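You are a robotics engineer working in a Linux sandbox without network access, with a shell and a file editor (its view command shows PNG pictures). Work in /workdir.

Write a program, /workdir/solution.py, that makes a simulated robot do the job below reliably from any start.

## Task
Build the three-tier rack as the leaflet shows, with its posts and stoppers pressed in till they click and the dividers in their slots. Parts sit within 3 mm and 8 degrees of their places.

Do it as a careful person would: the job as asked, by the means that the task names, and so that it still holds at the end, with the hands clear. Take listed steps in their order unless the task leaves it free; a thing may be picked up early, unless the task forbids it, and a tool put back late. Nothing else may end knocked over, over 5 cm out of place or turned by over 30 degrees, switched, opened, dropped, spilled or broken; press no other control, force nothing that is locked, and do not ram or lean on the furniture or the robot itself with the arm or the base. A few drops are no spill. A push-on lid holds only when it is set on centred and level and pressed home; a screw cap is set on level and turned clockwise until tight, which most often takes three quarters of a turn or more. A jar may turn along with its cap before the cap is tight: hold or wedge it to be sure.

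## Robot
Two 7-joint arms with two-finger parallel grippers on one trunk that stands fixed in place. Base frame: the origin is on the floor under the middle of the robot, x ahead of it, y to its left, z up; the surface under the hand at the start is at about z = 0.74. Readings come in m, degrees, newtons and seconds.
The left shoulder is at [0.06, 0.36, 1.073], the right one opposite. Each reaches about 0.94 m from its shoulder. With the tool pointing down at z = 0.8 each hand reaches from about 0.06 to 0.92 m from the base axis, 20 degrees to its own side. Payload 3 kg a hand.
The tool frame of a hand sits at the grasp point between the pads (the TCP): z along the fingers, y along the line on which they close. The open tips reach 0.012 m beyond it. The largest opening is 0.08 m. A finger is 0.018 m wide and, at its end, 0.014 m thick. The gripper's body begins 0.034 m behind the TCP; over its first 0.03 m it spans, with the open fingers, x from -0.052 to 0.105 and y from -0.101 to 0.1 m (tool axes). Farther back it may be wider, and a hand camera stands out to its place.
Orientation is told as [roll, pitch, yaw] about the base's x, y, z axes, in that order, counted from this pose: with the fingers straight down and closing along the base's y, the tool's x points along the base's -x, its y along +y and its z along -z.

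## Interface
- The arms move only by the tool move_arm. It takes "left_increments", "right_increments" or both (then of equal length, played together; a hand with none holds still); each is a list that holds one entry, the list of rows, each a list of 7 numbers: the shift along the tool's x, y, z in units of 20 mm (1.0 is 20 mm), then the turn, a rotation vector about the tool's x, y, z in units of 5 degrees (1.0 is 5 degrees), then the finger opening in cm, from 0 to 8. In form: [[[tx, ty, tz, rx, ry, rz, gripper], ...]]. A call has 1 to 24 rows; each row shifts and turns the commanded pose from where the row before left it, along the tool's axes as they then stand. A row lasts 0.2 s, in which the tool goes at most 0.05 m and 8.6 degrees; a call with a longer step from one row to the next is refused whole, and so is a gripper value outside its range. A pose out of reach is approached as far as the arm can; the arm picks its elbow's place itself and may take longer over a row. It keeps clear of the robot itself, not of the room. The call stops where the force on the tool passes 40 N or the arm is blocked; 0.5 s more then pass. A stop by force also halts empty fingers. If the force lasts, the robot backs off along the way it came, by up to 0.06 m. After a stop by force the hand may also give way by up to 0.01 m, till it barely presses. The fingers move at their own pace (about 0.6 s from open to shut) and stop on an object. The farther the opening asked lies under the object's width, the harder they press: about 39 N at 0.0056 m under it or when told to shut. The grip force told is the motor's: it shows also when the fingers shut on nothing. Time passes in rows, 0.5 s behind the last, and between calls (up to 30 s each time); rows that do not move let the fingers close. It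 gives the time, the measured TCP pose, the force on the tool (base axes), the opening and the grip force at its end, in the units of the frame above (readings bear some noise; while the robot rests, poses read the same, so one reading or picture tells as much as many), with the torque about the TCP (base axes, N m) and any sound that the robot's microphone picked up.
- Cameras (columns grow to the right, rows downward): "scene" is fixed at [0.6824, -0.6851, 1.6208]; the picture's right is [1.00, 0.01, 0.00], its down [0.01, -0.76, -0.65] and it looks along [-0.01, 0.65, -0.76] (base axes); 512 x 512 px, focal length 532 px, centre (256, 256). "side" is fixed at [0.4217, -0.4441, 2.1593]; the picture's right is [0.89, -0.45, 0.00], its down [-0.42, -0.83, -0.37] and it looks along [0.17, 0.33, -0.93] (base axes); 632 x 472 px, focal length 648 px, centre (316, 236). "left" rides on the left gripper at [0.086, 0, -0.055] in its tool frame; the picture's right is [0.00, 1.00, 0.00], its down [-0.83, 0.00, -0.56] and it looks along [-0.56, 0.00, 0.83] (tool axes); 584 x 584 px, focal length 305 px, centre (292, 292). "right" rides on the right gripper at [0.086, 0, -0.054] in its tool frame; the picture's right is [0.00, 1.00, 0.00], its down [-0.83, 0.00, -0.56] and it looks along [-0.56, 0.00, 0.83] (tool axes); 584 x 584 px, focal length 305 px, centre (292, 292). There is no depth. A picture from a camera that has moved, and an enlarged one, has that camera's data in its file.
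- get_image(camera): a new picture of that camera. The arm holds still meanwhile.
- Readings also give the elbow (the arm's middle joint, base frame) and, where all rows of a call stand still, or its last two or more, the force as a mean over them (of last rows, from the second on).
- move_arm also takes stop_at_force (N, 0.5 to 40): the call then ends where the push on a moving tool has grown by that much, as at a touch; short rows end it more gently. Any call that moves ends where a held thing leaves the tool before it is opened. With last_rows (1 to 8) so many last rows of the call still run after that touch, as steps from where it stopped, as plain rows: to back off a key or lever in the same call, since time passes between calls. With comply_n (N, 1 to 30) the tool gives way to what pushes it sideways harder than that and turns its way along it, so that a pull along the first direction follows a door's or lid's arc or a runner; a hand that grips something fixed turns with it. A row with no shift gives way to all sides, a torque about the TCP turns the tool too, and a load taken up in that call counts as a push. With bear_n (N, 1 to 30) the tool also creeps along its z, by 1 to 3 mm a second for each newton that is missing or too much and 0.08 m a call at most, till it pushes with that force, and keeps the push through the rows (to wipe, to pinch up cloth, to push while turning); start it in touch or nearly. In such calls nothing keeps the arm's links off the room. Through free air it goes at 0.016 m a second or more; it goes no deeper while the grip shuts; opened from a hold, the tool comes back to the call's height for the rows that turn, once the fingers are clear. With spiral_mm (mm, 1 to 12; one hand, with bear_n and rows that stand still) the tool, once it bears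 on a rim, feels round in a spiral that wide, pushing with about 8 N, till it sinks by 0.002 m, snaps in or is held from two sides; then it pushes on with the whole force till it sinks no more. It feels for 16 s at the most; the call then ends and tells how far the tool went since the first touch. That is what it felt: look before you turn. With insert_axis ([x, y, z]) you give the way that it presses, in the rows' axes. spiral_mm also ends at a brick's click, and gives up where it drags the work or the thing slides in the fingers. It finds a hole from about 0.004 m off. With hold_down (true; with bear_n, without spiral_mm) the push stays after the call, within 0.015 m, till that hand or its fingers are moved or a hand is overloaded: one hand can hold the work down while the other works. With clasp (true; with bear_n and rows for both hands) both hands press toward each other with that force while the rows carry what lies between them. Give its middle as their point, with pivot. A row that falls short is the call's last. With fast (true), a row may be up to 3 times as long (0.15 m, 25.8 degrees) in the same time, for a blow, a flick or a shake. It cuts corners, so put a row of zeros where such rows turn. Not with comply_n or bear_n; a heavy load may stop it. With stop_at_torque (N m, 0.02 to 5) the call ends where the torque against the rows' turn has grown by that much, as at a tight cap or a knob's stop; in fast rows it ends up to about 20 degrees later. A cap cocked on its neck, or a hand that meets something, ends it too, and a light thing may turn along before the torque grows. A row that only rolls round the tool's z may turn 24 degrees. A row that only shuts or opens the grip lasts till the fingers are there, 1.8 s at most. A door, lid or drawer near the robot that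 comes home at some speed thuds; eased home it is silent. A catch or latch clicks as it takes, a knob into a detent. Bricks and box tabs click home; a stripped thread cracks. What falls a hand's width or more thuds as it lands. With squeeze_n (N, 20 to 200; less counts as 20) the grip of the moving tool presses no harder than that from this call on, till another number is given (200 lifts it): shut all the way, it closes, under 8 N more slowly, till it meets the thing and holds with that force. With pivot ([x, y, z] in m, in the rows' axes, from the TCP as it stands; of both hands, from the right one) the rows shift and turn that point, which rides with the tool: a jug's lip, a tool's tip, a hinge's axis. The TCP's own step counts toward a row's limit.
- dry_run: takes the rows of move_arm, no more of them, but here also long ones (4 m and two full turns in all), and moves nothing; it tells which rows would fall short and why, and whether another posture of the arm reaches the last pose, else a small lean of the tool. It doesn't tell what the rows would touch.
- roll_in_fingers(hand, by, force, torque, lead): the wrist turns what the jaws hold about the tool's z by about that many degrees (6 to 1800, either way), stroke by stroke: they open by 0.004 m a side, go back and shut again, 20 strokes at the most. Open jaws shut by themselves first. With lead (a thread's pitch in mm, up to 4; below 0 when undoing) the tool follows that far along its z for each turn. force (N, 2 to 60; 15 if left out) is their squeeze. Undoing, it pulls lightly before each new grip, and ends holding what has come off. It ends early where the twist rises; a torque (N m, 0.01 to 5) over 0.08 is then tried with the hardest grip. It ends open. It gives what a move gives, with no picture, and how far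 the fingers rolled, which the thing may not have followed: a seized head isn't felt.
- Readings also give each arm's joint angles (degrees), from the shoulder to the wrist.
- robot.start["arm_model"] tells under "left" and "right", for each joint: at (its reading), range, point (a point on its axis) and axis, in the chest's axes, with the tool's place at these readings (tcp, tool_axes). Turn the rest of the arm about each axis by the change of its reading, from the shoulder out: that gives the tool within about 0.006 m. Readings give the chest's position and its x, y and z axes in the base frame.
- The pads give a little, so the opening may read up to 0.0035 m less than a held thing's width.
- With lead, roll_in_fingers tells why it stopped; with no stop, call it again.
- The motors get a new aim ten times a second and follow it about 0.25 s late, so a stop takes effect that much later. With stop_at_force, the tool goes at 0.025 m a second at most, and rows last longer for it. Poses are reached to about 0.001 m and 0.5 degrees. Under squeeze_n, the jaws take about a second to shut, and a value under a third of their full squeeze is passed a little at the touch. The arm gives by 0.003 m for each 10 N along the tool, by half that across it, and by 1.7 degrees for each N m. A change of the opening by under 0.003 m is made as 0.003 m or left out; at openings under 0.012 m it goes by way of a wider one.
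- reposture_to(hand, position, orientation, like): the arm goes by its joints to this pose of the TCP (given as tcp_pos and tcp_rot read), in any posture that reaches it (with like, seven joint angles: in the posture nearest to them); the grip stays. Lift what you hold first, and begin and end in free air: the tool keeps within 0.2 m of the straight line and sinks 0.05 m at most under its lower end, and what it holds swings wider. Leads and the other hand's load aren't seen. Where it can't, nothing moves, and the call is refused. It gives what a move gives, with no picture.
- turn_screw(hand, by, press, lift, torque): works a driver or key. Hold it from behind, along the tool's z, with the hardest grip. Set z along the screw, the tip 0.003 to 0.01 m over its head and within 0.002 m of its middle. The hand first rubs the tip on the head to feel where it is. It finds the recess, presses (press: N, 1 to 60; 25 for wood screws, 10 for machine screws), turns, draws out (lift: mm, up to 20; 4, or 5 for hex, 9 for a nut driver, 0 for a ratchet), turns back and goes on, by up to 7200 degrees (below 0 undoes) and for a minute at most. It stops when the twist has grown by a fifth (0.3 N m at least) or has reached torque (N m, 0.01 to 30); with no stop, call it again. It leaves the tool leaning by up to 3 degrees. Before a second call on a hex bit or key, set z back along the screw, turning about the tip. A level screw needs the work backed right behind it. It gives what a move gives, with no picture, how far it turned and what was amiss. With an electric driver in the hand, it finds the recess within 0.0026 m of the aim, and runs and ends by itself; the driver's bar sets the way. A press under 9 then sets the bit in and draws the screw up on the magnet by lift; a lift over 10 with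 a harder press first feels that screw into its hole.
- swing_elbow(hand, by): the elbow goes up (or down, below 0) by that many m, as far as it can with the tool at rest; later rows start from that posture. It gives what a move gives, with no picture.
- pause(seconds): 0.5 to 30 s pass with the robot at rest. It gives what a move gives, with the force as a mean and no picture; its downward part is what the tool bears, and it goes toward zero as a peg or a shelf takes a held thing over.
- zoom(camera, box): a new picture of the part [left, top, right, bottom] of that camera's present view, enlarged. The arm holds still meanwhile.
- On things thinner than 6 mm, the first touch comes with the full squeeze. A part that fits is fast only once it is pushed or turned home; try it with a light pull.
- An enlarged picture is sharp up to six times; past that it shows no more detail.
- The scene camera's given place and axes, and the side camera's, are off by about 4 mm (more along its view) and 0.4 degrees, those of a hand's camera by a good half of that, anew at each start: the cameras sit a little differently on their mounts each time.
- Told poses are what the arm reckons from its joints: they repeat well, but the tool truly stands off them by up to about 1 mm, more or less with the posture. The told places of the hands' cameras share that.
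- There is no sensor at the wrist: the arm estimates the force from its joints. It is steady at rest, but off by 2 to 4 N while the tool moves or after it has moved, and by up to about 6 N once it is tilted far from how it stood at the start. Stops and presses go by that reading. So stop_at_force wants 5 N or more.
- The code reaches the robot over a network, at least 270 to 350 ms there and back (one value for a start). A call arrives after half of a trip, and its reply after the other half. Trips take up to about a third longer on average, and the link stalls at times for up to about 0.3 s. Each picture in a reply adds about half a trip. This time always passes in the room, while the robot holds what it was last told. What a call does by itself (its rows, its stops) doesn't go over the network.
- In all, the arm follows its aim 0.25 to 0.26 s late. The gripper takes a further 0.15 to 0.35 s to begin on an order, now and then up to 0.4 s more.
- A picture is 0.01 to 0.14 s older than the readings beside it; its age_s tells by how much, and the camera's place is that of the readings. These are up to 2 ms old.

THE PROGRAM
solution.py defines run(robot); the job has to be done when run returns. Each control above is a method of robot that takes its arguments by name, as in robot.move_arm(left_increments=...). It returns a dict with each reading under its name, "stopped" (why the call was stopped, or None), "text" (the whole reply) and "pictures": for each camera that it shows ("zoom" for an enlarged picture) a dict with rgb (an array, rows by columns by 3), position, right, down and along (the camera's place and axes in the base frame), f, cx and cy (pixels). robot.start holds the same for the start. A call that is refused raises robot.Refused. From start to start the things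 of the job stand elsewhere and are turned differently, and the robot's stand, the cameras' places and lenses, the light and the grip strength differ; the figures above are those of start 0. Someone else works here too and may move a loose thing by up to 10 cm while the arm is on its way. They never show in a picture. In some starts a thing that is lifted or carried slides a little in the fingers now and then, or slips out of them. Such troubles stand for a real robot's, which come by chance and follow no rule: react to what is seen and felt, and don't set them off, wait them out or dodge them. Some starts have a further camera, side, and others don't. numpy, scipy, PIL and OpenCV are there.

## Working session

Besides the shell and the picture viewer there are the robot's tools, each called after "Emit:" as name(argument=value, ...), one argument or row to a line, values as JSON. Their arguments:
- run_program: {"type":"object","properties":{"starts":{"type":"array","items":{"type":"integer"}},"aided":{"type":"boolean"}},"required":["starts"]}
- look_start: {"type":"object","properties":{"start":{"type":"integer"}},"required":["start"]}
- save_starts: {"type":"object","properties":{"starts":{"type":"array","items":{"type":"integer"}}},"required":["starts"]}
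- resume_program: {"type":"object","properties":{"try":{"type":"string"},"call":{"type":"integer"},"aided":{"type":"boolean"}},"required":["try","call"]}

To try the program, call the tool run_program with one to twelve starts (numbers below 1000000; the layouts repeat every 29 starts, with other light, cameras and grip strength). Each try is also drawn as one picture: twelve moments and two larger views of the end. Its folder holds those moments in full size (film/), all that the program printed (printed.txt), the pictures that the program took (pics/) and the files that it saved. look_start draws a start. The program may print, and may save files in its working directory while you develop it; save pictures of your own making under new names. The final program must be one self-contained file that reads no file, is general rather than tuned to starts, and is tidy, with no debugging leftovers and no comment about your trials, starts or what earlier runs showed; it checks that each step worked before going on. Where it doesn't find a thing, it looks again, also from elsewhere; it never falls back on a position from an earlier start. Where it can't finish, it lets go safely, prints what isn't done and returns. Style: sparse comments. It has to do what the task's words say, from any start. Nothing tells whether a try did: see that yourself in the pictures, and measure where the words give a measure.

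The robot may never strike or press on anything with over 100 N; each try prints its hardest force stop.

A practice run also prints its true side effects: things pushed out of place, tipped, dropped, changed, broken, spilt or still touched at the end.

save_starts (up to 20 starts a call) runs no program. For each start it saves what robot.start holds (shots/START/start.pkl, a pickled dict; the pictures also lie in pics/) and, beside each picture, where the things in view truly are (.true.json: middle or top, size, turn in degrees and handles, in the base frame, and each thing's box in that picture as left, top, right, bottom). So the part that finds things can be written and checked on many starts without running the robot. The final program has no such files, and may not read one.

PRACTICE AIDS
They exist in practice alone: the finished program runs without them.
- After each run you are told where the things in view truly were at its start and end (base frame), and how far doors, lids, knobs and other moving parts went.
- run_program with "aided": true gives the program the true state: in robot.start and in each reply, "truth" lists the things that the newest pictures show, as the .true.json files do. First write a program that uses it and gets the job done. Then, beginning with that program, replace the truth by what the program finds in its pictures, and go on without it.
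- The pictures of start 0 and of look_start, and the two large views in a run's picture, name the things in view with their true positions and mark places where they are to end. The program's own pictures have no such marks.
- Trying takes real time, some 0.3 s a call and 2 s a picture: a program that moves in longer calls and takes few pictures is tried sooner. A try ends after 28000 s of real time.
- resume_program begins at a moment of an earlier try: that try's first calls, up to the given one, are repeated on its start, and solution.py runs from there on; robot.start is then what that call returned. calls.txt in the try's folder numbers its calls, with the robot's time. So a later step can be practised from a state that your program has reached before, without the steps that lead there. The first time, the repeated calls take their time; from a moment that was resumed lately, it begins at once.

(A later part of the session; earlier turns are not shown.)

Emit:
run_program(
  starts=[176,177,178,181,182,183,184,185,186,187,188,189],
)

```text
start 176: the program ran to its end; ended at 1218 s after 558 calls; force stops 0; side effects: none; picture: runs/037_start176/film.png
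truly, at the start (base frame, m): lavender rack tray middle [0.828, 0.001, 0.769], turned -58.0 degrees; pink rack tray middle [0.883, 0.343, 0.769], turned 172.0 degrees; teal rack tray middle [0.84, -0.265, 0.769], turned -90.0 degrees; yellow divider middle [0.677, -0.19, 0.769], turned -90.0 degrees; yellow divider middle [0.677, -0.242, 0.769], turned -90.0 degrees; yellow divider middle [0.677, -0.294, 0.769], turned -90.0 degrees; yellow divider middle [0.677, -0.346, 0.769], turned -90.0 degrees; white rack post middle [0.64, 0.355, 0.796], turned 180.0 degrees; white rack post middle [0.64, 0.303, 0.796], turned 180.0 degrees; white rack post middle [0.64, 0.251, 0.796], turned 180.0 degrees; white rack post middle [0.64, 0.199, 0.796], turned 180.0 degrees; white rack post middle [0.695, 0.355, 0.796], turned 180.0 degrees; white rack post middle [0.695, 0.303, 0.796], turned 180.0 degrees; white rack post middle [0.695, 0.251, 0.796], turned 180.0 degrees; white rack post middle [0.695, 0.199, 0.796], turned 180.0 degrees; white corner stopper middle [0.754, 0.221, 0.76], turned 94.0 degrees
truly, at the end (base frame, m): lavender rack tray middle [0.754, 0.022, 0.769], turned -90.0 degrees; pink rack tray middle [0.755, 0.022, 0.874], turned 90.0 degrees; teal rack tray middle [0.755, 0.023, 0.979], turned -90.0 degrees; yellow divider middle [0.754, -0.009, 0.773], turned -90.0 degrees; yellow divider middle [0.754, 0.053, 0.773], turned 90.0 degrees; yellow divider middle [0.755, -0.008, 0.983], turned -90.0 degrees; yellow divider middle [0.755, 0.054, 0.983], turned 90.0 degrees; white rack post middle [0.685, -0.078, 0.821], turned 179.0 degrees; white rack post middle [0.824, -0.077, 0.926], turned -90.0 degrees; white rack post middle [0.823, 0.121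, 0.926], turned -148.0 degrees; white rack post middle [0.823, -0.077, 0.821], turned 165.0 degrees; white rack post middle [0.823, 0.121, 0.821], turned -176.0 degrees; white rack post middle [0.685, 0.12, 0.821], turned -179.0 degrees; white rack post middle [0.686, -0.077, 0.926], turned -179.0 degrees; white rack post middle [0.685, 0.121, 0.926], turned 179.0 degrees; white corner stopper middle [0.824, 0.122, 1.002], turned 155.0 degrees
Trying again, as the yellow divider slipped out.
The rack is built.

start 177: the program ran to its end; ended at 936 s after 418 calls; force stops 0; side effects: none; picture: runs/037_start177/film.png
truly, at the start (base frame, m): lavender rack tray middle [0.753, -0.121, 0.769], turned 81.0 degrees; pink rack tray middle [0.769, 0.137, 0.769], turned -90.0 degrees; teal rack tray middle [0.773, -0.393, 0.769], turned -90.0 degrees; yellow divider middle [0.61, -0.317, 0.769], turned -90.0 degrees; yellow divider middle [0.61, -0.369, 0.769], turned -90.0 degrees; yellow divider middle [0.61, -0.421, 0.769], turned -90.0 degrees; yellow divider middle [0.609, -0.473, 0.769], turned -90.0 degrees; white rack post middle [0.576, 0.229, 0.796], turned 180.0 degrees; white rack post middle [0.576, 0.177, 0.796], turned 180.0 degrees; white rack post middle [0.576, 0.125, 0.796], turned 180.0 degrees; white rack post middle [0.575, 0.073, 0.796], turned 180.0 degrees; white rack post middle [0.631, 0.228, 0.796], turned 180.0 degrees; white rack post middle [0.631, 0.176, 0.796], turned 180.0 degrees; white rack post middle [0.631, 0.124, 0.796], turned 180.0 degrees; white rack post middle [0.63, 0.072, 0.796], turned 180.0 degrees; white corner stopper middle [0.583, -0.005, 0.76], turned 146.0 degrees
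truly, at the end (base frame, m): lavender rack tray middle [0.73, -0.2, 0.769], turned 61.0 degrees; pink rack tray middle [0.731, -0.2, 0.874], turned -119.0 degrees; teal rack tray middle [0.768, -0.434, 0.769], turned -88.0 degrees; yellow divider middle [0.715, -0.227, 0.773], turned -119.0 degrees; yellow divider middle [0.745, -0.173, 0.773], turned -119.0 degrees; yellow divider middle [0.61, -0.421, 0.769], turned -90.0 degrees; yellow divider middle [0.609, -0.473, 0.769], turned -90.0 degrees; white rack post middle [0.718, -0.08, 0.821], turned 163.0 degrees; white rack post middle [0.576, 0.176, 0.796], turned 180.0 degrees; white rack post middle [0.742, -0.32, 0.926], turned 167.0 degrees; white rack post middle [0.741, -0.32, 0.821], turned 170.0 degrees; white rack post middle [0.631, 0.228, 0.796], turned 180.0 degrees; white rack post middle [0.839, -0.147, 0.926], turned 56.0 degrees; white rack post middle [0.621, -0.252, 0.821], turned 167.0 degrees; white rack post middle [0.839, -0.148, 0.821], turned 117.0 degrees; white corner stopper middle [0.583, -0.006, 0.76], turned -125.0 degrees
Trying again, as the right arm falls short.
Trying again, as the right arm falls short.
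Trying again, as the pink tray is not where it was.
Trying again, as the white post slipped out.
Trying again, as the pink tray is not where it was.
Trying again, as a tray has gone out of sight.
Trying again, as a tray has gone out of sight.
Trying again, as a tray has gone out of sight.
Trying again, as a tray has gone out of sight.
Trying again, as a tray has gone out of sight.
Trying again, as a tray has gone out of sight.
Trying again, as a tray has gone out of sight.
Trying again, as a tray has gone out of sight.
Trying again, as a tray has gone out of sight.
The rack is not finished, as a tray has gone out of sight. Still missing: a tray on the lavender tray, a post on the pink tray, a tray on the pink tray, a divider on the teal tray, a stopper on the teal tray.

start 178: the program ran to its end; ended at 1070 s after 446 calls; force stops 0; side effects: none; picture: runs/037_start178/film.png
truly, at the start (base frame, m): lavender rack tray middle [0.734, -0.05, 0.769], turned -89.0 degrees; pink rack tray middle [0.77, 0.215, 0.769], turned -89.0 degrees; teal rack tray middle [0.853, -0.37, 0.769], turned -5.0 degrees; yellow divider middle [0.618, -0.241, 0.769], turned -89.0 degrees; yellow divider middle [0.619, -0.293, 0.769], turned -89.0 degrees; yellow divider middle [0.619, -0.345, 0.769], turned -89.0 degrees; yellow divider middle [0.62, -0.397, 0.769], turned -89.0 degrees; white rack post middle [0.576, 0.303, 0.796], turned -179.0 degrees; white rack post middle [0.577, 0.251, 0.796], turned -179.0 degrees; white rack post middle [0.577, 0.199, 0.796], turned -179.0 degrees; white rack post middle [0.578, 0.147, 0.796], turned -179.0 degrees; white rack post middle [0.631, 0.304, 0.796], turned -179.0 degrees; white rack post middle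 [0.632, 0.252, 0.796], turned -179.0 degrees; white rack post middle [0.632, 0.2, 0.796], turned -179.0 degrees; white rack post middle [0.633, 0.148, 0.796], turned -179.0 degrees; white corner stopper middle [0.63, -0.196, 0.76], turned -64.0 degrees
truly, at the end (base frame, m): lavender rack tray middle [0.741, -0.053, 0.769], turned -92.0 degrees; pink rack tray middle [0.741, -0.054, 0.874], turned -92.0 degrees; teal rack tray middle [0.853, -0.37, 0.769], turned -5.0 degrees; yellow divider middle [0.74, -0.084, 0.773], turned -92.0 degrees; yellow divider middle [0.742, -0.022, 0.773], turned -92.0 degrees; yellow divider middle [0.619, -0.345, 0.769], turned -89.0 degrees; yellow divider middle [0.62, -0.397, 0.769], turned -89.0 degrees; white rack post middle [0.669, -0.15, 0.821], turned -152.0 degrees; white rack post middle [0.807, -0.155, 0.926], turned -136.0 degrees; white rack post middle [0.669, -0.15, 0.926], turned -152.0 degrees; white rack post middle [0.755, -0.062, 0.762], turned 73.0 degrees; white rack post middle [0.813, 0.044, 0.821], turned -153.0 degrees; white rack post middle [0.675, 0.048, 0.821], turned 177.0 degrees; white rack post middle [0.813, 0.043, 0.926], turned -122.0 degrees; white rack post middle [0.807, -0.154, 0.821], turned 165.0 degrees; white corner stopper middle [0.605, -0.209, 0.76], turned -120.0 degrees
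Trying again, as the yellow divider slipped out.
Trying again, as the white post slipped out.
Trying again, as no post can be brought to its place.
Trying again, as no post can be brought to its place.
Trying again, as no post can be brought to its place.
Trying again, as no post can be brought to its place.
Trying again, as no post can be brought to its place.
Trying again, as no post can be brought to its place.
Trying again, as no post can be brought to its place.
Trying again, as no post can be brought to its place.
Trying again, as no post can be brought to its place.
The rack is not finished, as no post can be brought to its place. Still missing: a post on the pink tray, a tray on the pink tray, a divider on the teal tray, a stopper on the teal tray.

start 181: the program ran to its end; ended at 1089 s after 503 calls; force stops 0; side effects: none; picture: runs/037_start181/film.png
truly, at the start (base frame, m): lavender rack tray middle [0.746, -0.049, 0.769], turned -93.0 degrees; pink rack tray middle [0.797, 0.214, 0.769], turned -93.0 degrees; teal rack tray middle [0.778, -0.316, 0.769], turned -93.0 degrees; yellow divider middle [0.619, -0.233, 0.769], turned -93.0 degrees; yellow divider middle [0.616, -0.285, 0.769], turned -93.0 degrees; yellow divider middle [0.614, -0.336, 0.769], turned -93.0 degrees; yellow divider middle [0.611, -0.388, 0.769], turned -93.0 degrees; white rack post middle [0.609, 0.314, 0.796], turned 177.0 degrees; white rack post middle [0.606, 0.262, 0.796], turned 177.0 degrees; white rack post middle [0.604, 0.21, 0.796], turned 177.0 degrees; white rack post middle [0.601, 0.158, 0.796], turned 177.0 degrees; white rack post middle [0.664, 0.311, 0.796], turned 177.0 degrees; white rack post middle [0.661, 0.259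, 0.796], turned 177.0 degrees; white rack post middle [0.659, 0.207, 0.796], turned 177.0 degrees; white rack post middle [0.656, 0.155, 0.796], turned 177.0 degrees; white corner stopper middle [0.606, 0.104, 0.76], turned 27.0 degrees
truly, at the end (base frame, m): lavender rack tray middle [0.748, -0.05, 0.769], turned -93.0 degrees; pink rack tray middle [0.748, -0.05, 0.874], turned -92.0 degrees; teal rack tray middle [0.749, -0.05, 0.979], turned -92.0 degrees; yellow divider middle [0.746, -0.08, 0.773], turned -93.0 degrees; yellow divider middle [0.749, -0.018, 0.773], turned -93.0 degrees; yellow divider middle [0.747, -0.082, 0.983], turned -92.0 degrees; yellow divider middle [0.75, -0.02, 0.983], turned 88.0 degrees; white rack post middle [0.674, -0.145, 0.821], turned -171.0 degrees; white rack post middle [0.683, 0.052, 0.821], turned 173.0 degrees; white rack post middle [0.675, -0.146, 0.926], turned -168.0 degrees; white rack post middle [0.812, -0.152, 0.821], turned 175.0 degrees; white rack post middle [0.821, 0.046, 0.821], turned -172.0 degrees; white rack post middle [0.821, 0.046, 0.926], turned -156.0 degrees; white rack post middle [0.683, 0.052, 0.926], turned -169.0 degrees; white rack post middle [0.813, -0.152, 0.926], turned 159.0 degrees; white corner stopper middle [0.675, -0.146, 1.002], turned -171.0 degrees
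The rack is built.

start 182: the program ran to its end; ended at 1122 s after 534 calls; force stops 0; side effects: none; picture: runs/037_start182/film.png
truly, at the start (base frame, m): lavender rack tray middle [0.785, -0.053, 0.769], turned -111.0 degrees; pink rack tray middle [0.834, 0.299, 0.769], turned 12.0 degrees; teal rack tray middle [0.79, -0.315, 0.769], turned -90.0 degrees; yellow divider middle [0.627, -0.24, 0.769], turned -90.0 degrees; yellow divider middle [0.627, -0.292, 0.769], turned -90.0 degrees; yellow divider middle [0.627, -0.344, 0.769], turned -90.0 degrees; yellow divider middle [0.627, -0.396, 0.769], turned -90.0 degrees; white rack post middle [0.59, 0.305, 0.796], turned 180.0 degrees; white rack post middle [0.59, 0.253, 0.796], turned 180.0 degrees; white rack post middle [0.59, 0.201, 0.796], turned 180.0 degrees; white rack post middle [0.59, 0.149, 0.796], turned 180.0 degrees; white rack post middle [0.645, 0.305, 0.796], turned 180.0 degrees; white rack post middle [0.645, 0.253, 0.796], turned 180.0 degrees; white rack post middle [0.645, 0.201, 0.796], turned 180.0 degrees; white rack post middle [0.645, 0.149, 0.796], turned 180.0 degrees; white corner stopper middle [0.583, -0.194, 0.76], turned 86.0 degrees
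truly, at the end (base frame, m): lavender rack tray middle [0.704, -0.03, 0.769], turned -89.0 degrees; pink rack tray middle [0.704, -0.03, 0.874], turned -90.0 degrees; teal rack tray middle [0.704, -0.029, 0.979], turned -90.0 degrees; yellow divider middle [0.703, -0.062, 0.773], turned -89.0 degrees; yellow divider middle [0.703, 0.001, 0.773], turned -89.0 degrees; yellow divider middle [0.705, -0.06, 0.983], turned -90.0 degrees; yellow divider middle [0.704, 0.002, 0.983], turned -90.0 degrees; white rack post middle [0.635, -0.13, 0.821], turned 178.0 degrees; white rack post middle [0.634, 0.068, 0.821], turned 178.0 degrees; white rack post middle [0.636, -0.129, 0.926], turned 176.0 degrees; white rack post middle [0.773, -0.128, 0.821], turned -175.0 degrees; white rack post middle [0.772, 0.07, 0.821], turned 180.0 degrees; white rack post middle [0.774, -0.128, 0.926], turned -90.0 degrees; white rack post middle [0.772, 0.07, 0.926], turned 179.0 degrees; white rack post middle [0.634, 0.069, 0.926], turned 178.0 degrees; white corner stopper middle [0.635, 0.069, 1.002], turned 127.0 degrees
Trying again, as the yellow divider slipped out.
The rack is built.

start 183: the program ran to its end; ended at 1264 s after 586 calls; force stops 0; side effects: none; picture: runs/037_start183/film.png
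truly, at the start (base frame, m): lavender rack tray middle [0.745, 0.001, 0.769], turned -176.0 degrees; pink rack tray middle [0.782, 0.277, 0.769], turned -89.0 degrees; teal rack tray middle [0.795, -0.253, 0.769], turned -89.0 degrees; yellow divider middle [0.631, -0.18, 0.769], turned -89.0 degrees; yellow divider middle [0.632, -0.232, 0.769], turned -89.0 degrees; yellow divider middle [0.632, -0.284, 0.769], turned -89.0 degrees; yellow divider middle [0.633, -0.336, 0.769], turned -89.0 degrees; white rack post middle [0.588, 0.365, 0.796], turned -179.0 degrees; white rack post middle [0.589, 0.313, 0.796], turned -179.0 degrees; white rack post middle [0.589, 0.261, 0.796], turned -179.0 degrees; white rack post middle [0.59, 0.209, 0.796], turned -179.0 degrees; white rack post middle [0.643, 0.366, 0.796], turned -179.0 degrees; white rack post middle [0.644, 0.314, 0.796], turned -179.0 degrees; white rack post middle [0.644, 0.262, 0.796], turned -179.0 degrees; white rack post middle [0.645, 0.21, 0.796], turned -179.0 degrees; white corner stopper middle [0.628, 0.147, 0.76], turned -151.0 degrees
truly, at the end (base frame, m): lavender rack tray middle [0.743, -0.001, 0.769], turned -176.0 degrees; pink rack tray middle [0.743, -0.002, 0.874], turned -176.0 degrees; teal rack tray middle [0.744, -0.003, 0.979], turned 4.0 degrees; yellow divider middle [0.774, 0.001, 0.773], turned -176.0 degrees; yellow divider middle [0.712, -0.004, 0.773], turned 4.0 degrees; yellow divider middle [0.775, 0.0, 0.983], turned -176.0 degrees; yellow divider middle [0.713, -0.005, 0.983], turned 4.0 degrees; white rack post middle [0.649, -0.077, 0.821], turned 178.0 degrees; white rack post middle [0.64, 0.061, 0.821], turned -177.0 degrees; white rack post middle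 [0.64, 0.06, 0.926], turned -180.0 degrees; white rack post middle [0.846, -0.064, 0.821], turned 124.0 degrees; white rack post middle [0.837, 0.074, 0.821], turned -147.0 degrees; white rack post middle [0.838, 0.073, 0.926], turned -161.0 degrees; white rack post middle [0.649, -0.077, 0.926], turned -177.0 degrees; white rack post middle [0.847, -0.064, 0.926], turned 155.0 degrees; white corner stopper middle [0.838, 0.073, 1.002], turned 105.0 degrees
Trying again, as the white post slipped out.
Trying again, as the teal tray slipped out.
The rack is built.

start 184: the program ran to its end; ended at 1063 s after 508 calls; force stops 0; side effects: none; picture: runs/037_start184/film.png
truly, at the start (base frame, m): lavender rack tray middle [0.785, -0.059, 0.769], turned 78.0 degrees; pink rack tray middle [0.8, 0.221, 0.769], turned -91.0 degrees; teal rack tray middle [0.857, -0.376, 0.769], turned 179.0 degrees; yellow divider middle [0.636, -0.231, 0.769], turned -91.0 degrees; yellow divider middle [0.635, -0.283, 0.769], turned -91.0 degrees; yellow divider middle [0.634, -0.335, 0.769], turned -91.0 degrees; yellow divider middle [0.633, -0.387, 0.769], turned -91.0 degrees; white rack post middle [0.608, 0.315, 0.796], turned 179.0 degrees; white rack post middle [0.607, 0.263, 0.796], turned 179.0 degrees; white rack post middle [0.606, 0.211, 0.796], turned 179.0 degrees; white rack post middle [0.606, 0.159, 0.796], turned 179.0 degrees; white rack post middle [0.663, 0.314, 0.796], turned 179.0 degrees; white rack post middle [0.662, 0.262, 0.796], turned 179.0 degrees; white rack post middle [0.661, 0.21, 0.796], turned 179.0 degrees; white rack post middle [0.661, 0.158, 0.796], turned 179.0 degrees; white corner stopper middle [0.566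, -0.18, 0.76], turned 49.0 degrees
truly, at the end (base frame, m): lavender rack tray middle [0.716, -0.041, 0.769], turned 89.0 degrees; pink rack tray middle [0.717, -0.041, 0.874], turned -91.0 degrees; teal rack tray middle [0.717, -0.041, 0.979], turned -91.0 degrees; yellow divider middle [0.716, -0.073, 0.773], turned -91.0 degrees; yellow divider middle [0.717, -0.01, 0.773], turned -91.0 degrees; yellow divider middle [0.717, -0.071, 0.983], turned -91.0 degrees; yellow divider middle [0.718, -0.009, 0.983], turned -91.0 degrees; white rack post middle [0.787, 0.058, 0.926], turned -167.0 degrees; white rack post middle [0.649, 0.059, 0.926], turned 180.0 degrees; white rack post middle [0.784, -0.141, 0.821], turned 179.0 degrees; white rack post middle [0.786, 0.057, 0.821], turned 179.0 degrees; white rack post middle [0.648, 0.059, 0.821], turned 178.0 degrees; white rack post middle [0.647, -0.139, 0.926], turned 177.0 degrees; white rack post middle [0.785, -0.14, 0.926], turned 180.0 degrees; white corner stopper middle [0.785, -0.14, 1.002], turned -93.0 degrees; white corner stopper middle [0.787, 0.058, 1.002], turned 87.0 degrees
The rack is built.

start 185: the program ran to its end; ended at 1141 s after 537 calls; force stops 0; side effects: none; picture: runs/037_start185/film.png
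truly, at the start (base frame, m): lavender rack tray middle [0.783, -0.067, 0.769], turned -91.0 degrees; pink rack tray middle [0.813, 0.199, 0.769], turned 90.0 degrees; teal rack tray middle [0.822, -0.333, 0.769], turned -91.0 degrees; yellow divider middle [0.661, -0.254, 0.769], turned -91.0 degrees; yellow divider middle [0.66, -0.306, 0.769], turned -91.0 degrees; yellow divider middle [0.658, -0.358, 0.769], turned -91.0 degrees; yellow divider middle [0.657, -0.41, 0.769], turned -91.0 degrees; white rack post middle [0.636, 0.291, 0.796], turned 179.0 degrees; white rack post middle [0.635, 0.239, 0.796], turned 179.0 degrees; white rack post middle [0.634, 0.187, 0.796], turned 179.0 degrees; white rack post middle [0.633, 0.135, 0.796], turned 179.0 degrees; white rack post middle [0.691, 0.29, 0.796], turned 179.0 degrees; white rack post middle [0.69, 0.238, 0.796], turned 179.0 degrees; white rack post middle [0.689, 0.186, 0.796], turned 179.0 degrees; white rack post middle [0.688, 0.134, 0.796], turned 179.0 degrees; white corner stopper middle [0.675, 0.069, 0.76], turned -178.0 degrees
truly, at the end (base frame, m): lavender rack tray middle [0.784, -0.065, 0.769], turned -91.0 degrees; pink rack tray middle [0.784, -0.065, 0.874], turned 89.0 degrees; teal rack tray middle [0.785, -0.065, 0.979], turned -91.0 degrees; yellow divider middle [0.783, -0.096, 0.773], turned -91.0 degrees; yellow divider middle [0.784, -0.034, 0.773], turned 89.0 degrees; yellow divider middle [0.784, -0.095, 0.983], turned 89.0 degrees; yellow divider middle [0.786, -0.033, 0.983], turned 89.0 degrees; white rack post middle [0.855, 0.032, 0.821], turned -154.0 degrees; white rack post middle [0.855, 0.032, 0.926], turned -78.0 degrees; white rack post middle [0.713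, -0.162, 0.926], turned -147.0 degrees; white rack post middle [0.85, -0.166, 0.821], turned 179.0 degrees; white rack post middle [0.712, -0.163, 0.821], turned -169.0 degrees; white rack post middle [0.717, 0.035, 0.821], turned 178.0 degrees; white rack post middle [0.717, 0.036, 0.926], turned 177.0 degrees; white rack post middle [0.851, -0.165, 0.926], turned 130.0 degrees; white corner stopper middle [0.856, 0.033, 1.002], turned 69.0 degrees
Trying again, as the pink tray is not where it was.
The rack is built.

start 186: the program ran to its end; ended at 1102 s after 522 calls; force stops 0; side effects: none; picture: runs/037_start186/film.png
truly, at the start (base frame, m): lavender rack tray middle [0.773, -0.015, 0.769], turned -80.0 degrees; pink rack tray middle [0.783, 0.265, 0.769], turned -90.0 degrees; teal rack tray middle [0.814, -0.357, 0.769], turned -177.0 degrees; yellow divider middle [0.627, -0.19, 0.769], turned -90.0 degrees; yellow divider middle [0.627, -0.242, 0.769], turned -90.0 degrees; yellow divider middle [0.627, -0.294, 0.769], turned -90.0 degrees; yellow divider middle [0.627, -0.346, 0.769], turned -90.0 degrees; white rack post middle [0.59, 0.355, 0.796], turned 180.0 degrees; white rack post middle [0.59, 0.303, 0.796], turned 180.0 degrees; white rack post middle [0.59, 0.251, 0.796], turned 180.0 degrees; white rack post middle [0.59, 0.199, 0.796], turned 180.0 degrees; white rack post middle [0.645, 0.355, 0.796], turned 180.0 degrees; white rack post middle [0.645, 0.303, 0.796], turned 180.0 degrees; white rack post middle [0.645, 0.251, 0.796], turned 180.0 degrees; white rack post middle [0.645, 0.199, 0.796], turned 180.0 degrees; white corner stopper middle [0.539, 0.199, 0.751], turned 179.0 degrees
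truly, at the end (base frame, m): lavender rack tray middle [0.773, -0.016, 0.769], turned -80.0 degrees; pink rack tray middle [0.773, -0.017, 0.874], turned -80.0 degrees; teal rack tray middle [0.774, -0.017, 0.979], turned -80.0 degrees; yellow divider middle [0.778, -0.047, 0.773], turned -80.0 degrees; yellow divider middle [0.767, 0.014, 0.773], turned 100.0 degrees; yellow divider middle [0.779, -0.047, 0.983], turned 100.0 degrees; yellow divider middle [0.769, 0.014, 0.983], turned 100.0 degrees; white rack post middle [0.824, 0.093, 0.821], turned -139.0 degrees; white rack post middle [0.723, -0.126, 0.926], turned -95.0 degrees; white rack post middle [0.824, 0.093, 0.926], turned -139.0 degrees; white rack post middle [0.858, -0.102, 0.821], turned 130.0 degrees; white rack post middle [0.722, -0.126, 0.821], turned -171.0 degrees; white rack post middle [0.688, 0.069, 0.821], turned 176.0 degrees; white rack post middle [0.688, 0.069, 0.926], turned 175.0 degrees; white rack post middle [0.859, -0.102, 0.926], turned 129.0 degrees; white corner stopper middle [0.824, 0.093, 1.002], turned 148.0 degrees
The rack is built.

start 187: the program ran to its end; ended at 1025 s after 489 calls; force stops 0; side effects: none; picture: runs/037_start187/film.png
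truly, at the start (base frame, m): lavender rack tray middle [0.805, -0.124, 0.769], turned -92.0 degrees; pink rack tray middle [0.788, 0.148, 0.769], turned -89.0 degrees; teal rack tray middle [0.801, -0.382, 0.769], turned -89.0 degrees; yellow divider middle [0.637, -0.309, 0.769], turned -89.0 degrees; yellow divider middle [0.638, -0.361, 0.769], turned -89.0 degrees; yellow divider middle [0.638, -0.413, 0.769], turned -89.0 degrees; yellow divider middle [0.639, -0.464, 0.769], turned -89.0 degrees; white rack post middle [0.594, 0.236, 0.796], turned -179.0 degrees; white rack post middle [0.595, 0.184, 0.796], turned -179.0 degrees; white rack post middle [0.595, 0.132, 0.796], turned -179.0 degrees; white rack post middle [0.596, 0.08, 0.796], turned -179.0 degrees; white rack post middle [0.649, 0.237, 0.796], turned -179.0 degrees; white rack post middle [0.65, 0.185, 0.796], turned -179.0 degrees; white rack post middle [0.65, 0.133, 0.796], turned -179.0 degrees; white rack post middle [0.651, 0.081, 0.796], turned -179.0 degrees; white corner stopper middle [0.61, 0.041, 0.76], turned -94.0 degrees
truly, at the end (base frame, m): lavender rack tray middle [0.711, -0.116, 0.769], turned -89.0 degrees; pink rack tray middle [0.711, -0.116, 0.874], turned -89.0 degrees; teal rack tray middle [0.711, -0.116, 0.979], turned -89.0 degrees; yellow divider middle [0.711, -0.146, 0.773], turned -89.0 degrees; yellow divider middle [0.71, -0.084, 0.773], turned -89.0 degrees; yellow divider middle [0.712, -0.146, 0.983], turned -89.0 degrees; yellow divider middle [0.71, -0.084, 0.983], turned -89.0 degrees; white rack post middle [0.64, -0.017, 0.821], turned 178.0 degrees; white rack post middle [0.643, -0.216, 0.926], turned 122.0 degrees; white rack post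 middle [0.781, -0.214, 0.926], turned -177.0 degrees; white rack post middle [0.643, -0.215, 0.821], turned -176.0 degrees; white rack post middle [0.778, -0.016, 0.821], turned -169.0 degrees; white rack post middle [0.778, -0.016, 0.926], turned -178.0 degrees; white rack post middle [0.64, -0.018, 0.926], turned 180.0 degrees; white rack post middle [0.781, -0.214, 0.821], turned -179.0 degrees; white corner stopper middle [0.781, -0.214, 1.002], turned -79.0 degrees
The rack is built.

start 188: the program ran to its end; ended at 1027 s after 485 calls; force stops 0; side effects: none; picture: runs/037_start188/film.png
truly, at the start (base frame, m): lavender rack tray middle [0.768, -0.006, 0.769], turned -88.0 degrees; pink rack tray middle [0.802, 0.254, 0.769], turned 99.0 degrees; teal rack tray middle [0.788, -0.307, 0.769], turned -91.0 degrees; yellow divider middle [0.626, -0.229, 0.769], turned -91.0 degrees; yellow divider middle [0.626, -0.281, 0.769], turned -91.0 degrees; yellow divider middle [0.625, -0.333, 0.769], turned -91.0 degrees; yellow divider middle [0.624, -0.385, 0.769], turned -91.0 degrees; white rack post middle [0.599, 0.317, 0.796], turned 179.0 degrees; white rack post middle [0.598, 0.265, 0.796], turned 179.0 degrees; white rack post middle [0.597, 0.213, 0.796], turned 179.0 degrees; white rack post middle [0.596, 0.161, 0.796], turned 179.0 degrees; white rack post middle [0.654, 0.316, 0.796], turned 179.0 degrees; white rack post middle [0.653, 0.264, 0.796], turned 179.0 degrees; white rack post middle [0.652, 0.212, 0.796], turned 179.0 degrees; white rack post middle [0.651, 0.16, 0.796], turned 179.0 degrees; white corner stopper middle [0.634, -0.191, 0.76], turned -100.0 degrees
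truly, at the end (base frame, m): lavender rack tray middle [0.767, -0.005, 0.769], turned -89.0 degrees; pink rack tray middle [0.768, -0.005, 0.874], turned 91.0 degrees; teal rack tray middle [0.768, -0.005, 0.979], turned -88.0 degrees; yellow divider middle [0.768, -0.035, 0.773], turned -89.0 degrees; yellow divider middle [0.766, 0.027, 0.773], turned 91.0 degrees; yellow divider middle [0.769, -0.036, 0.983], turned 92.0 degrees; yellow divider middle [0.767, 0.026, 0.983], turned 92.0 degrees; white rack post middle [0.7, -0.105, 0.821], turned -160.0 degrees; white rack post middle [0.696, 0.093, 0.821], turned -179.0 degrees; white rack post middle [0.696, 0.092, 0.926], turned -179.0 degrees; white rack post middle [0.838, -0.102, 0.821], turned -179.0 degrees; white rack post middle [0.834, 0.096, 0.821], turned -153.0 degrees; white rack post middle [0.834, 0.096, 0.926], turned -151.0 degrees; white rack post middle [0.701, -0.106, 0.926], turned 179.0 degrees; white rack post middle [0.839, -0.102, 0.926], turned -165.0 degrees; white corner stopper middle [0.701, -0.106, 1.002], turned -67.0 degrees
The rack is built.

start 189: the program ran to its end; ended at 1096 s after 539 calls; force stops 0; side effects: none; picture: runs/037_start189/film.png
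truly, at the start (base frame, m): lavender rack tray middle [0.742, -0.075, 0.769], turned -95.0 degrees; pink rack tray middle [0.795, 0.205, 0.769], turned -91.0 degrees; teal rack tray middle [0.798, -0.343, 0.769], turned -91.0 degrees; yellow divider middle [0.637, -0.264, 0.769], turned -91.0 degrees; yellow divider middle [0.636, -0.316, 0.769], turned -91.0 degrees; yellow divider middle [0.635, -0.368, 0.769], turned -91.0 degrees; yellow divider middle [0.634, -0.42, 0.769], turned -91.0 degrees; white rack post middle [0.611, 0.281, 0.796], turned 179.0 degrees; white rack post middle [0.61, 0.229, 0.796], turned 179.0 degrees; white rack post middle [0.609, 0.177, 0.796], turned 179.0 degrees; white rack post middle [0.608, 0.125, 0.796], turned 179.0 degrees; white rack post middle [0.666, 0.28, 0.796], turned 179.0 degrees; white rack post middle [0.665, 0.228, 0.796], turned 179.0 degrees; white rack post middle [0.664, 0.176, 0.796], turned 179.0 degrees; white rack post middle [0.663, 0.124, 0.796], turned 179.0 degrees; white corner stopper middle [0.854, -0.114, 0.76], turned -77.0 degrees
truly, at the end (base frame, m): lavender rack tray middle [0.743, -0.078, 0.769], turned -95.0 degrees; pink rack tray middle [0.744, -0.078, 0.874], turned -95.0 degrees; teal rack tray middle [0.744, -0.078, 0.979], turned -95.0 degrees; yellow divider middle [0.741, -0.109, 0.773], turned -95.0 degrees; yellow divider middle [0.745, -0.047, 0.773], turned -95.0 degrees; yellow divider middle [0.741, -0.109, 0.983], turned -95.0 degrees; yellow divider middle [0.746, -0.047, 0.983], turned -95.0 degrees; white rack post middle [0.82, 0.015, 0.821], turned 115.0 degrees; white rack post middle [0.682, 0.026, 0.821], turned 173.0 degrees; white rack post middle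 [0.667, -0.171, 0.926], turned -170.0 degrees; white rack post middle [0.804, -0.182, 0.821], turned 173.0 degrees; white rack post middle [0.667, -0.171, 0.821], turned -173.0 degrees; white rack post middle [0.82, 0.015, 0.926], turned -81.0 degrees; white rack post middle [0.683, 0.026, 0.926], turned 175.0 degrees; white rack post middle [0.804, -0.183, 0.926], turned 159.0 degrees; white corner stopper middle [0.683, 0.026, 1.002], turned 98.0 degrees
The rack is built.
```

```bash
cd /workdir && n=$(grep -n -m1 "TROUBLE" runs/037_start177/log.txt | cut -d: -f1) && sed -n "$((n-14)),$((n+62))p" runs/037_start177/log.txt | cut -c1-235
```

```text
   inspect [('white post', 162, 0.29), ('pink tray', 290, 0.77)] held [-5.5, -0.5, -1.2, -1.1, 28.3, 1.2] tier [-2.3, -1.6, -0.0, 0.0, -0.0, -3.7] drift [1.1, 2.0, -0.4, -0.0, 0.0, -0.0] [-1.8, -1.3, -1.8, -0.1, -0.2, -0.1]
      t579 r (0.8511 -0.0442 0.9792 31.7 0.0 -20.0) err [-0.4, -0.3, -0.1] [-0.0, 0.0, -0.1] F [-0.8, 0.4, 0.9] w 0.0088 q [23, 56, -4, 51, 8, 53, -14]   
   inspect [('white post', 165, 0.52), ('pink tray', 309, 0.86)] held [1.4, 0.1, 0.8, -1.0, -1.2, 0.4] tier [-8.9, -1.4, 0.0, -0.0, 0.0, -3.2] drift [0.8, -0.8, 2.1, 0.0, 0.0, -0.1] [-0.2, 1.1, 0.0, 0.1, -0.1, -0.1]
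   picture v026_insp_post
   inspect [('white post', 165, 0.19), ('pink tray', 307, 0.84)] held [9.9, 0.3, -0.3, 2.5, -29.6, -0.1] tier [-9.8, -0.4, 0.0, -0.0, 0.0, -3.3] drift [-0.5, -2.3, 6.1, 0.0, 0.0, -0.0] [-1.2, 1.5, -0.0, 0.1, -0.1, -0.0]
   inspect [('white post', 175, 0.21), ('pink tray', 299, 0.88)] held [-1.3, -0.3, 3.6, -1.2, 28.3, 0.8] tier [-9.2, 1.0, 0.0, -0.0, 0.0, -3.4] drift [1.5, -2.7, 4.9, 0.2, 0.0, -0.0] [-1.9, 1.1, -0.9, 0.1, -0.2, 0.0]
      t582 r (0.8560 -0.0579 0.9810 28.6 -1.2 -18.7) err [-0.2, -0.1, 0.5] [0.1, -0.1, -0.0] F [-0.6, 0.1, 1.7] w 0.0088 q [23, 57, -5, 49, 7, 56, -11]   
   inspect [('white post', 155, 0.39), ('pink tray', 319, 0.9)] held [-1.7, 0.3, -1.0, 0.7, 0.2, 0.1] tier [-8.4, -5.4, -0.0, -0.0, 0.0, -3.6] drift [0.3, 0.6, -0.9, -0.0, 0.1, -0.0] [0.6, 1.2, 0.3, 0.1, -0.0, -0.1]
   picture v027_insp_post
   inspect [('white post', 158, 0.15), ('pink tray', 320, 0.88)] held [7.4, 0.3, -2.9, 2.8, -29.1, 0.1] tier [-9.3, -3.6, 0.0, -0.0, 0.0, -3.6] drift [-0.2, -2.0, 4.7, -0.0, -0.0, -0.0] [-0.7, 1.4, 0.1, 0.2, -0.1, -0.1]
   inspect [('white post', 184, 0.17), ('pink tray', 313, 0.89)] held [-1.4, -0.0, 6.9, -1.2, 31.8, 1.2] tier [-10.4, 0.6, 0.0, -0.0, -0.0, -3.9] drift [-0.3, -4.5, 8.6, 0.4, -0.0, 0.1] [-3.7, 1.3, -1.1, 0.2, -0.3, 0.0]
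      t585 r (0.8624 -0.0712 0.9756 25.6 0.0 -19.7) err [-0.2, 3.2, 11.6] [0.4, 0.4, -0.8] F [-0.4, 4.5, 16.2] w 0.009 q [22, 57, -5, 50, 8, 53, -9]   
      t586 r (0.8641 -0.0785 0.9654 24.7 -1.2 -18.8) err [1.5, -4.1, 1.4] [-0.6, -0.8, 0.1] F [2.8, -0.3, 6.2] w 0.0096 q [22, 58, -6, 50, 7, 54, -8]   
      t588 r (0.8611 -0.0735 0.9515 25.3 -0.2 -18.0) err [-1.5, 0.9, -12.5] [0.1, 0.2, 0.9] F [-0.2, -0.1, 0.0] w 0.0088 q [22, 59, -5, 50, 8, 54, -9]   
TROUBLE the right arm falls short 
      t589 r (0.8614 -0.0732 0.9791 25.3 -0.3 -18.0) err [0.3, 0.3, -0.2] [-0.0, -0.1, -0.0] F [0.5, -0.1, -1.0] w 0.0088 q [22, 58, -5, 48, 7, 57, -8]   
STEP post pink [ 0.8599 -0.0748  0.8807]
   aim (0.8626 -0.0744 0.9450 25.2 -0.4 -18.9) 1.8
      t590 r (0.8625 -0.0747 0.9782 25.3 -0.3 -19.1) err [-0.1, -0.3, -0.8] [0.1, 0.1, -0.2] F [0.7, -0.6, -0.3] w 0.0088 q [22, 57, -5, 50, 7, 54, -9]   
   watch 0 cost 1.88 (0.7852 0.1567 1.0297 -75.0 0.1 -36.0)
   inspect [('white post', 165, 0.28), ('pink tray', 292, 0.48)] held [-4.1, -0.2, 1.9, -0.6, -2.0, 0.0] tier [5.7, 6.0, 0.0, -0.0, -0.0, -5.6] drift [1.3, -2.3, 0.6, 0.1, 0.0, -0.0] [0.5, 1.7, 0.4, -0.1, 0.1, -0.1]
   picture v028_insp_post
   inspect [('white post', 162, 0.48), ('pink tray', 298, 0.47)] held [5.2, -0.1, -1.6, 1.4, -26.4, -0.1] tier [6.1, 3.1, 0.0, -0.0, -0.0, -5.6] drift [0.5, -1.9, 3.0, 0.1, 0.0, -0.0] [-0.6, 1.1, 0.7, -0.0, -0.0, -0.1]
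   inspect [('white post', 176, 0.27), ('pink tray', 279, 0.49)] held [0.0, -0.1, 0.8, -1.0, 25.7, 0.8] tier [4.0, 3.8, 0.0, -0.0, -0.0, -5.6] drift [0.1, -3.1, 1.2, 0.1, -0.0, -0.0] [0.9, 2.3, -0.9, -0.2, 0.2, -0.2]
      t593 r (0.8645 -0.0754 0.9782 24.5 0.1 -15.1) err [-8.2, 0.7, 1.4] [4.9, -0.8, -22.6] F [-0.2, 0.1, 0.2] w 0.0088 q [21, 69, -6, 26, 8, 70, -7]   
      t594 r (0.8633 -0.0760 0.9782 24.5 -0.3 -14.7) err [-9.4, 0.1, 1.4] [4.9, -1.2, -22.2] F [0.1, 0.7, -0.2] w 0.0088 q [21, 69, -6, 26, 7, 70, -7]   
      t595 r (0.8633 -0.0759 0.9782 24.5 -0.3 -14.7) err [-9.4, 0.2, 1.4] [4.9, -1.2, -22.2] F [0.1, 0.7, -0.1] w 0.0088 q [21, 69, -6, 26, 7, 70, -7]   
TROUBLE the right arm falls short 
STEP post pink [ 0.8654 -0.078   0.8807]
   aim (0.6628 -0.1952 0.9426 19.7 0.9 7.5) 10.0
      t599 r (0.6620 -0.1942 0.9763 19.6 1.3 7.5) err [-0.8, 1.1, -0.3] [-0.0, 0.4, -0.0] F [1.5, 0.7, -0.5] w 0.0086 q [16, 23, -2, 100, 1, 65, -5]   
   watch 173 cost 2.19 (0.6029 -0.0067 1.0295 -75.0 0.0 -36.0)
      t601 l (0.6021 -0.0069 1.0299 -75.0 0.2 -36.1) err [-0.8, -0.2, 0.4] [0.0, 0.2, -0.1] F [0.3, 0.4, -0.2] w 0.0798 q [23, 12, 9, 117, 46, 32, -79]   
   inspect [('white post', 127, 0.33), ('pink tray', 402, 0.1)] held [-5.9, 0.0, -6.1, -1.1, 0.9, 0.4] tier [-2.2, 5.8, 0.0, -0.0, -0.0, 1.4] drift [0.1, -1.1, 4.2, 0.1, 0.0, 0.5] [-1.0, 2.3, 0.1, -0.5, 0.2, -0.3]
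   picture v029_insp_post
   inspect [('white post', 136, 0.42), ('pink tray', 405, 0.11)] held [1.6, 0.1, -1.8, -5.6, -20.1, -1.3] tier [1.0, 8.5, -0.0, -0.0, 0.0, 0.5] drift [1.2, 2.1, 0.8, -0.2, 0.5, 0.4] [-1.1, 1.0, 2.5, -0.3, -0.0, -0.1]
   inspect [('white post', 168, 0.14), ('pink tray', 379, 0.12)] held [-6.7, 0.5, 0.6, 3.8, 33.6, -0.9] tier [-1.4, -3.1, -0.0, -0.0, 0.0, 0.3] drift [-1.5, -3.5, -5.1, 0.0, 0.3, 0.1] [4.4, 4.8, -0.7, -0.4, 0.4, 0.2]
      t607 r (0.5993 -0.5700 1.1087 -0.2 0.1 0.1) err [-0.7, 0.0, -1.3] [-0.2, 0.1, 0.1] F [1.5, -0.1, -1.2] w 0.0086 q [-4, 4, -18, 108, 1, 68, -22]   
      t609 r (0.5992 -0.5698 1.1096 -0.2 0.1 0.1) err [-0.6, 0.2, 0.1] [-0.1, 0.1, 0.1] F [0.6, -0.9, -1.0] w 0.0086 q [-15, 4, -6, 108, 0, 68, -21] elbow  
      t612 l (0.6842 -0.1300 1.0419 0.0 0.1 -15.0) err [-0.2, -0.2, -0.7] [0.0, 0.1, -0.0] F [-0.4, 0.7, 2.6] w 0.0798 q [50, 43, -15, 63, 1, 63, 39]   
      t614 l (0.6846 -0.1298 1.0428 0.1 0.2 -15.2) err [0.2, 0.1, 0.5] [0.0, 0.2, -0.2] F [0.1, -0.4, 0.9] w 0.0798 q [40, 42, 0, 63, -11, 63, 44] elbow  
      t619 l (0.6724 -0.0636 1.0533 -89.9 -0.2 0.0) err [-0.2, -0.2, 0.4] [0.1, -0.2, 0.0] F [0.5, -0.9, 0.4] w 0.0798 q [24, 41, 18, 63, -12, 78, -50]   
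      t620 l (0.6728 -0.0631 1.0523 -89.8 -0.2 0.0) err [0.3, 0.4, -0.7] [0.2, -0.1, 0.0] F [-1.7, -0.5, -0.2] w 0.0798 q [34, 40, 1, 63, -1, 77, -55] elbow  
      t625 l (0.6918 -0.1482 1.0407 -170.1 0.1 25.1) err [-0.5, -0.2, -0.1] [-0.1, 0.1, 0.1] F [0.8, -0.2, 1.4] w 0.0798 q [39, 44, 6, 62, -28, 60, -116]   
   rack moved [-88.1, 10.1, 0.1, -0.0, 0.1, 0.0]
TROUBLE the pink tray is not where it was 
   aim (0.6379 0.0718 0.8125 -0.1 0.9 7.6) 2.2
      t633 l (0.6113 0.4835 1.1025 -20.5 0.1 1.4) err [0.2, -0.1, 0.8] [-0.0, 0.1, -0.2] F [0.2, -0.7, 0.5] w 0.0798 q [2, 2, -15, 111, 0, 68, -33]   
      t634 l (0.5991 0.5702 1.1108 0.0 0.2 -0.2) err [-0.9, 0.2, 0.8] [0.0, 0.2, -0.2] F [-0.9, -1.1, 0.4] w 0.0798 q [-2, 4, -19, 108, 1, 68, -22]   
      t636 l (0.5991 0.5703 1.1098 0.0 0.2 -0.2) err [-0.6, 0.2, -0.5] [0.0, 0.1, -0.1] F [-0.7, 0.8, 0.6] w 0.0798 q [-16, 4, -6, 108, 0, 68, -22] elbow  
      t640 r (0.6255 -0.1369 0.9361 -0.2 0.5 4.9) err [-10.9, -184.0, 79.4] [-0.2, -0.3, -2.4] F [0.5, -0.4, -1.2] w 0.0 q [6, 22, 17, 110, -5, 54, 25]  stopped in row 17 (right hand): the held thing left the tool; the commanded pose i
TROUBLE the white post slipped out 
      t642 r (0.6259 -0.1367 0.9364 -0.3 0.6 4.9) err [0.4, 0.2, 0.3] [-0.0, 0.1, 0.0] F [0.7, -0.2, -1.2] w 0.032 q [6, 22, 17, 110, -5, 54, 24]   
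      t644 r (0.6254 -0.1369 0.9758 -0.3 0.6 4.9) err [-0.2, -0.1, -0.4] [-0.0, 0.1, 0.0] F [0.6, -0.3, -0.1] w 0.032 q [5, 19, 17, 108, -4, 58, 24]   
search [ 0.6187 -0.1364] {'tray': 0, 'post': 1, 'divider': 0, 'stopper': 0}
      t646 r (0.5531 -0.1360 0.9400 0.1 -0.1 -15.1) err [-0.3, 0.5, 0.0] [0.1, -0.1, -0.1] F [0.5, -0.2, 0.8] w 0.08 q [9, 6, 15, 137, -19, 24, 40]   
      t647 r (0.5529 -0.1362 0.9400 0.2 -0.1 -15.0) err [-0.4, 0.1, 0.0] [0.1, -0.1, 0.0] F [0.5, -0.1, 1.2] w 0.08 q [19, 6, 5, 138, -16, 24, 38] elbow  
      t652 r (0.6192 -0.1522 0.9437 89.9 0.0 0.1) err [0.3, -0.4, 0.0] [-0.1, 0.0, 0.1] F [1.6, 0.3, -0.3] w 0.08 q [10, 17, 11, 116, -4, 47, -66]   
      t656 r (0.5509 -0.1242 0.9405 169.7 -0.3 25.0) err [-0.6, 0.2, 0.5] [-0.3, -0.3, 0.0] F [-0.4, 0.1, -0.3] w 0.08 q [11, 6, 14, 138, -46, 21, -104]   
   rack moved [0.0, 0.0, 0.0, -0.0, 0.0, 0.0]
   confirm white stopper 0.38 moved [-6.4, -3.5, 0.0] lean 90 turn -151.2
   confirm white stopper 0.88 moved [0.4, 0.7, -1.3] lean 90 turn -0.4
   confirm white stopper 0.86 moved [0.6, 0.5, -1.5] lean 90 turn 0.3
   confirm white stopper 0.91 moved [0.0, -0.1, -0.4] lean 86 turn 0.4
   stray post 826 [ 0.6224 -0.1387  0.7762] [80.0, 28.0, 108.0] 0.91 [ 0.6348 -0.14    0.7636] lean 100
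   stray post 51 [ 0.5729 -0.2301  0.9281] [24.0, 12.0, 20.0] 0.20 [ 0.578  -0.2219  0.9612] lean 7
   stray post 45 [ 0.6176 -0.2421  0.814 ] [8.0, 8.0, 68.0] 0.38 [ 0.6217 -0.2518  0.8108] lean 4
   stray post 40 [ 0.5488 -0.2023  0.9338] [36.0, 32.0, 16.0] 0.11 [ 0.5598 -0.1922  0.9425] lean 68
   stray post 36 [ 0.607  -0.2876  0.7609] [8.0, 8.0, 28.0] 0.17 [ 0.6128 -0.2867  0.7623] lean 176
   picture v030_search
   found white post [ 0.6348 -0.14    0.7636] lean 100
STEP post pink [ 0.8183 -0.153   0.8807]
relay post 276 [2.0, 2.2, 2.3, 2.4, 2.5, 2.6, 2.6, 2.7] 9.1
pick white post at [ 0.6348 -0.14    0.7636] left cost 9.06 (0.6152 -0.1364 0.7736 -10.4 0.0 -12.0)
      t677 r (0.5952 -0.5159 1.0899 20.3 0.2 1.4) err [1.1, 0.5, 0.3] [-0.1, 0.2, -0.2] F [1.3, 0.8, -0.1] w 0.08 q [-12, 2, -4, 114, -1, 66, -36]   
      t679 r (0.6008 -0.5700 1.1101 -0.0 -0.1 -0.2) err [0.8, 0.0, 0.1] [-0.0, -0.1, -0.2] F [1.1, 0.5, -0.1] w 0.08 q [-15, 4, -7, 108, 0, 68, -22]   
      t683 l (0.6152 -0.1355 0.8960 -10.2 0.1 -12.1) err [0.0, 0.9, -1.1] [0.2, 0.1, -0.1] F [-0.5, -0.1, 1.9] w 0.0798 q [34, 42, 11, 87, -20, 43, 45]   
```

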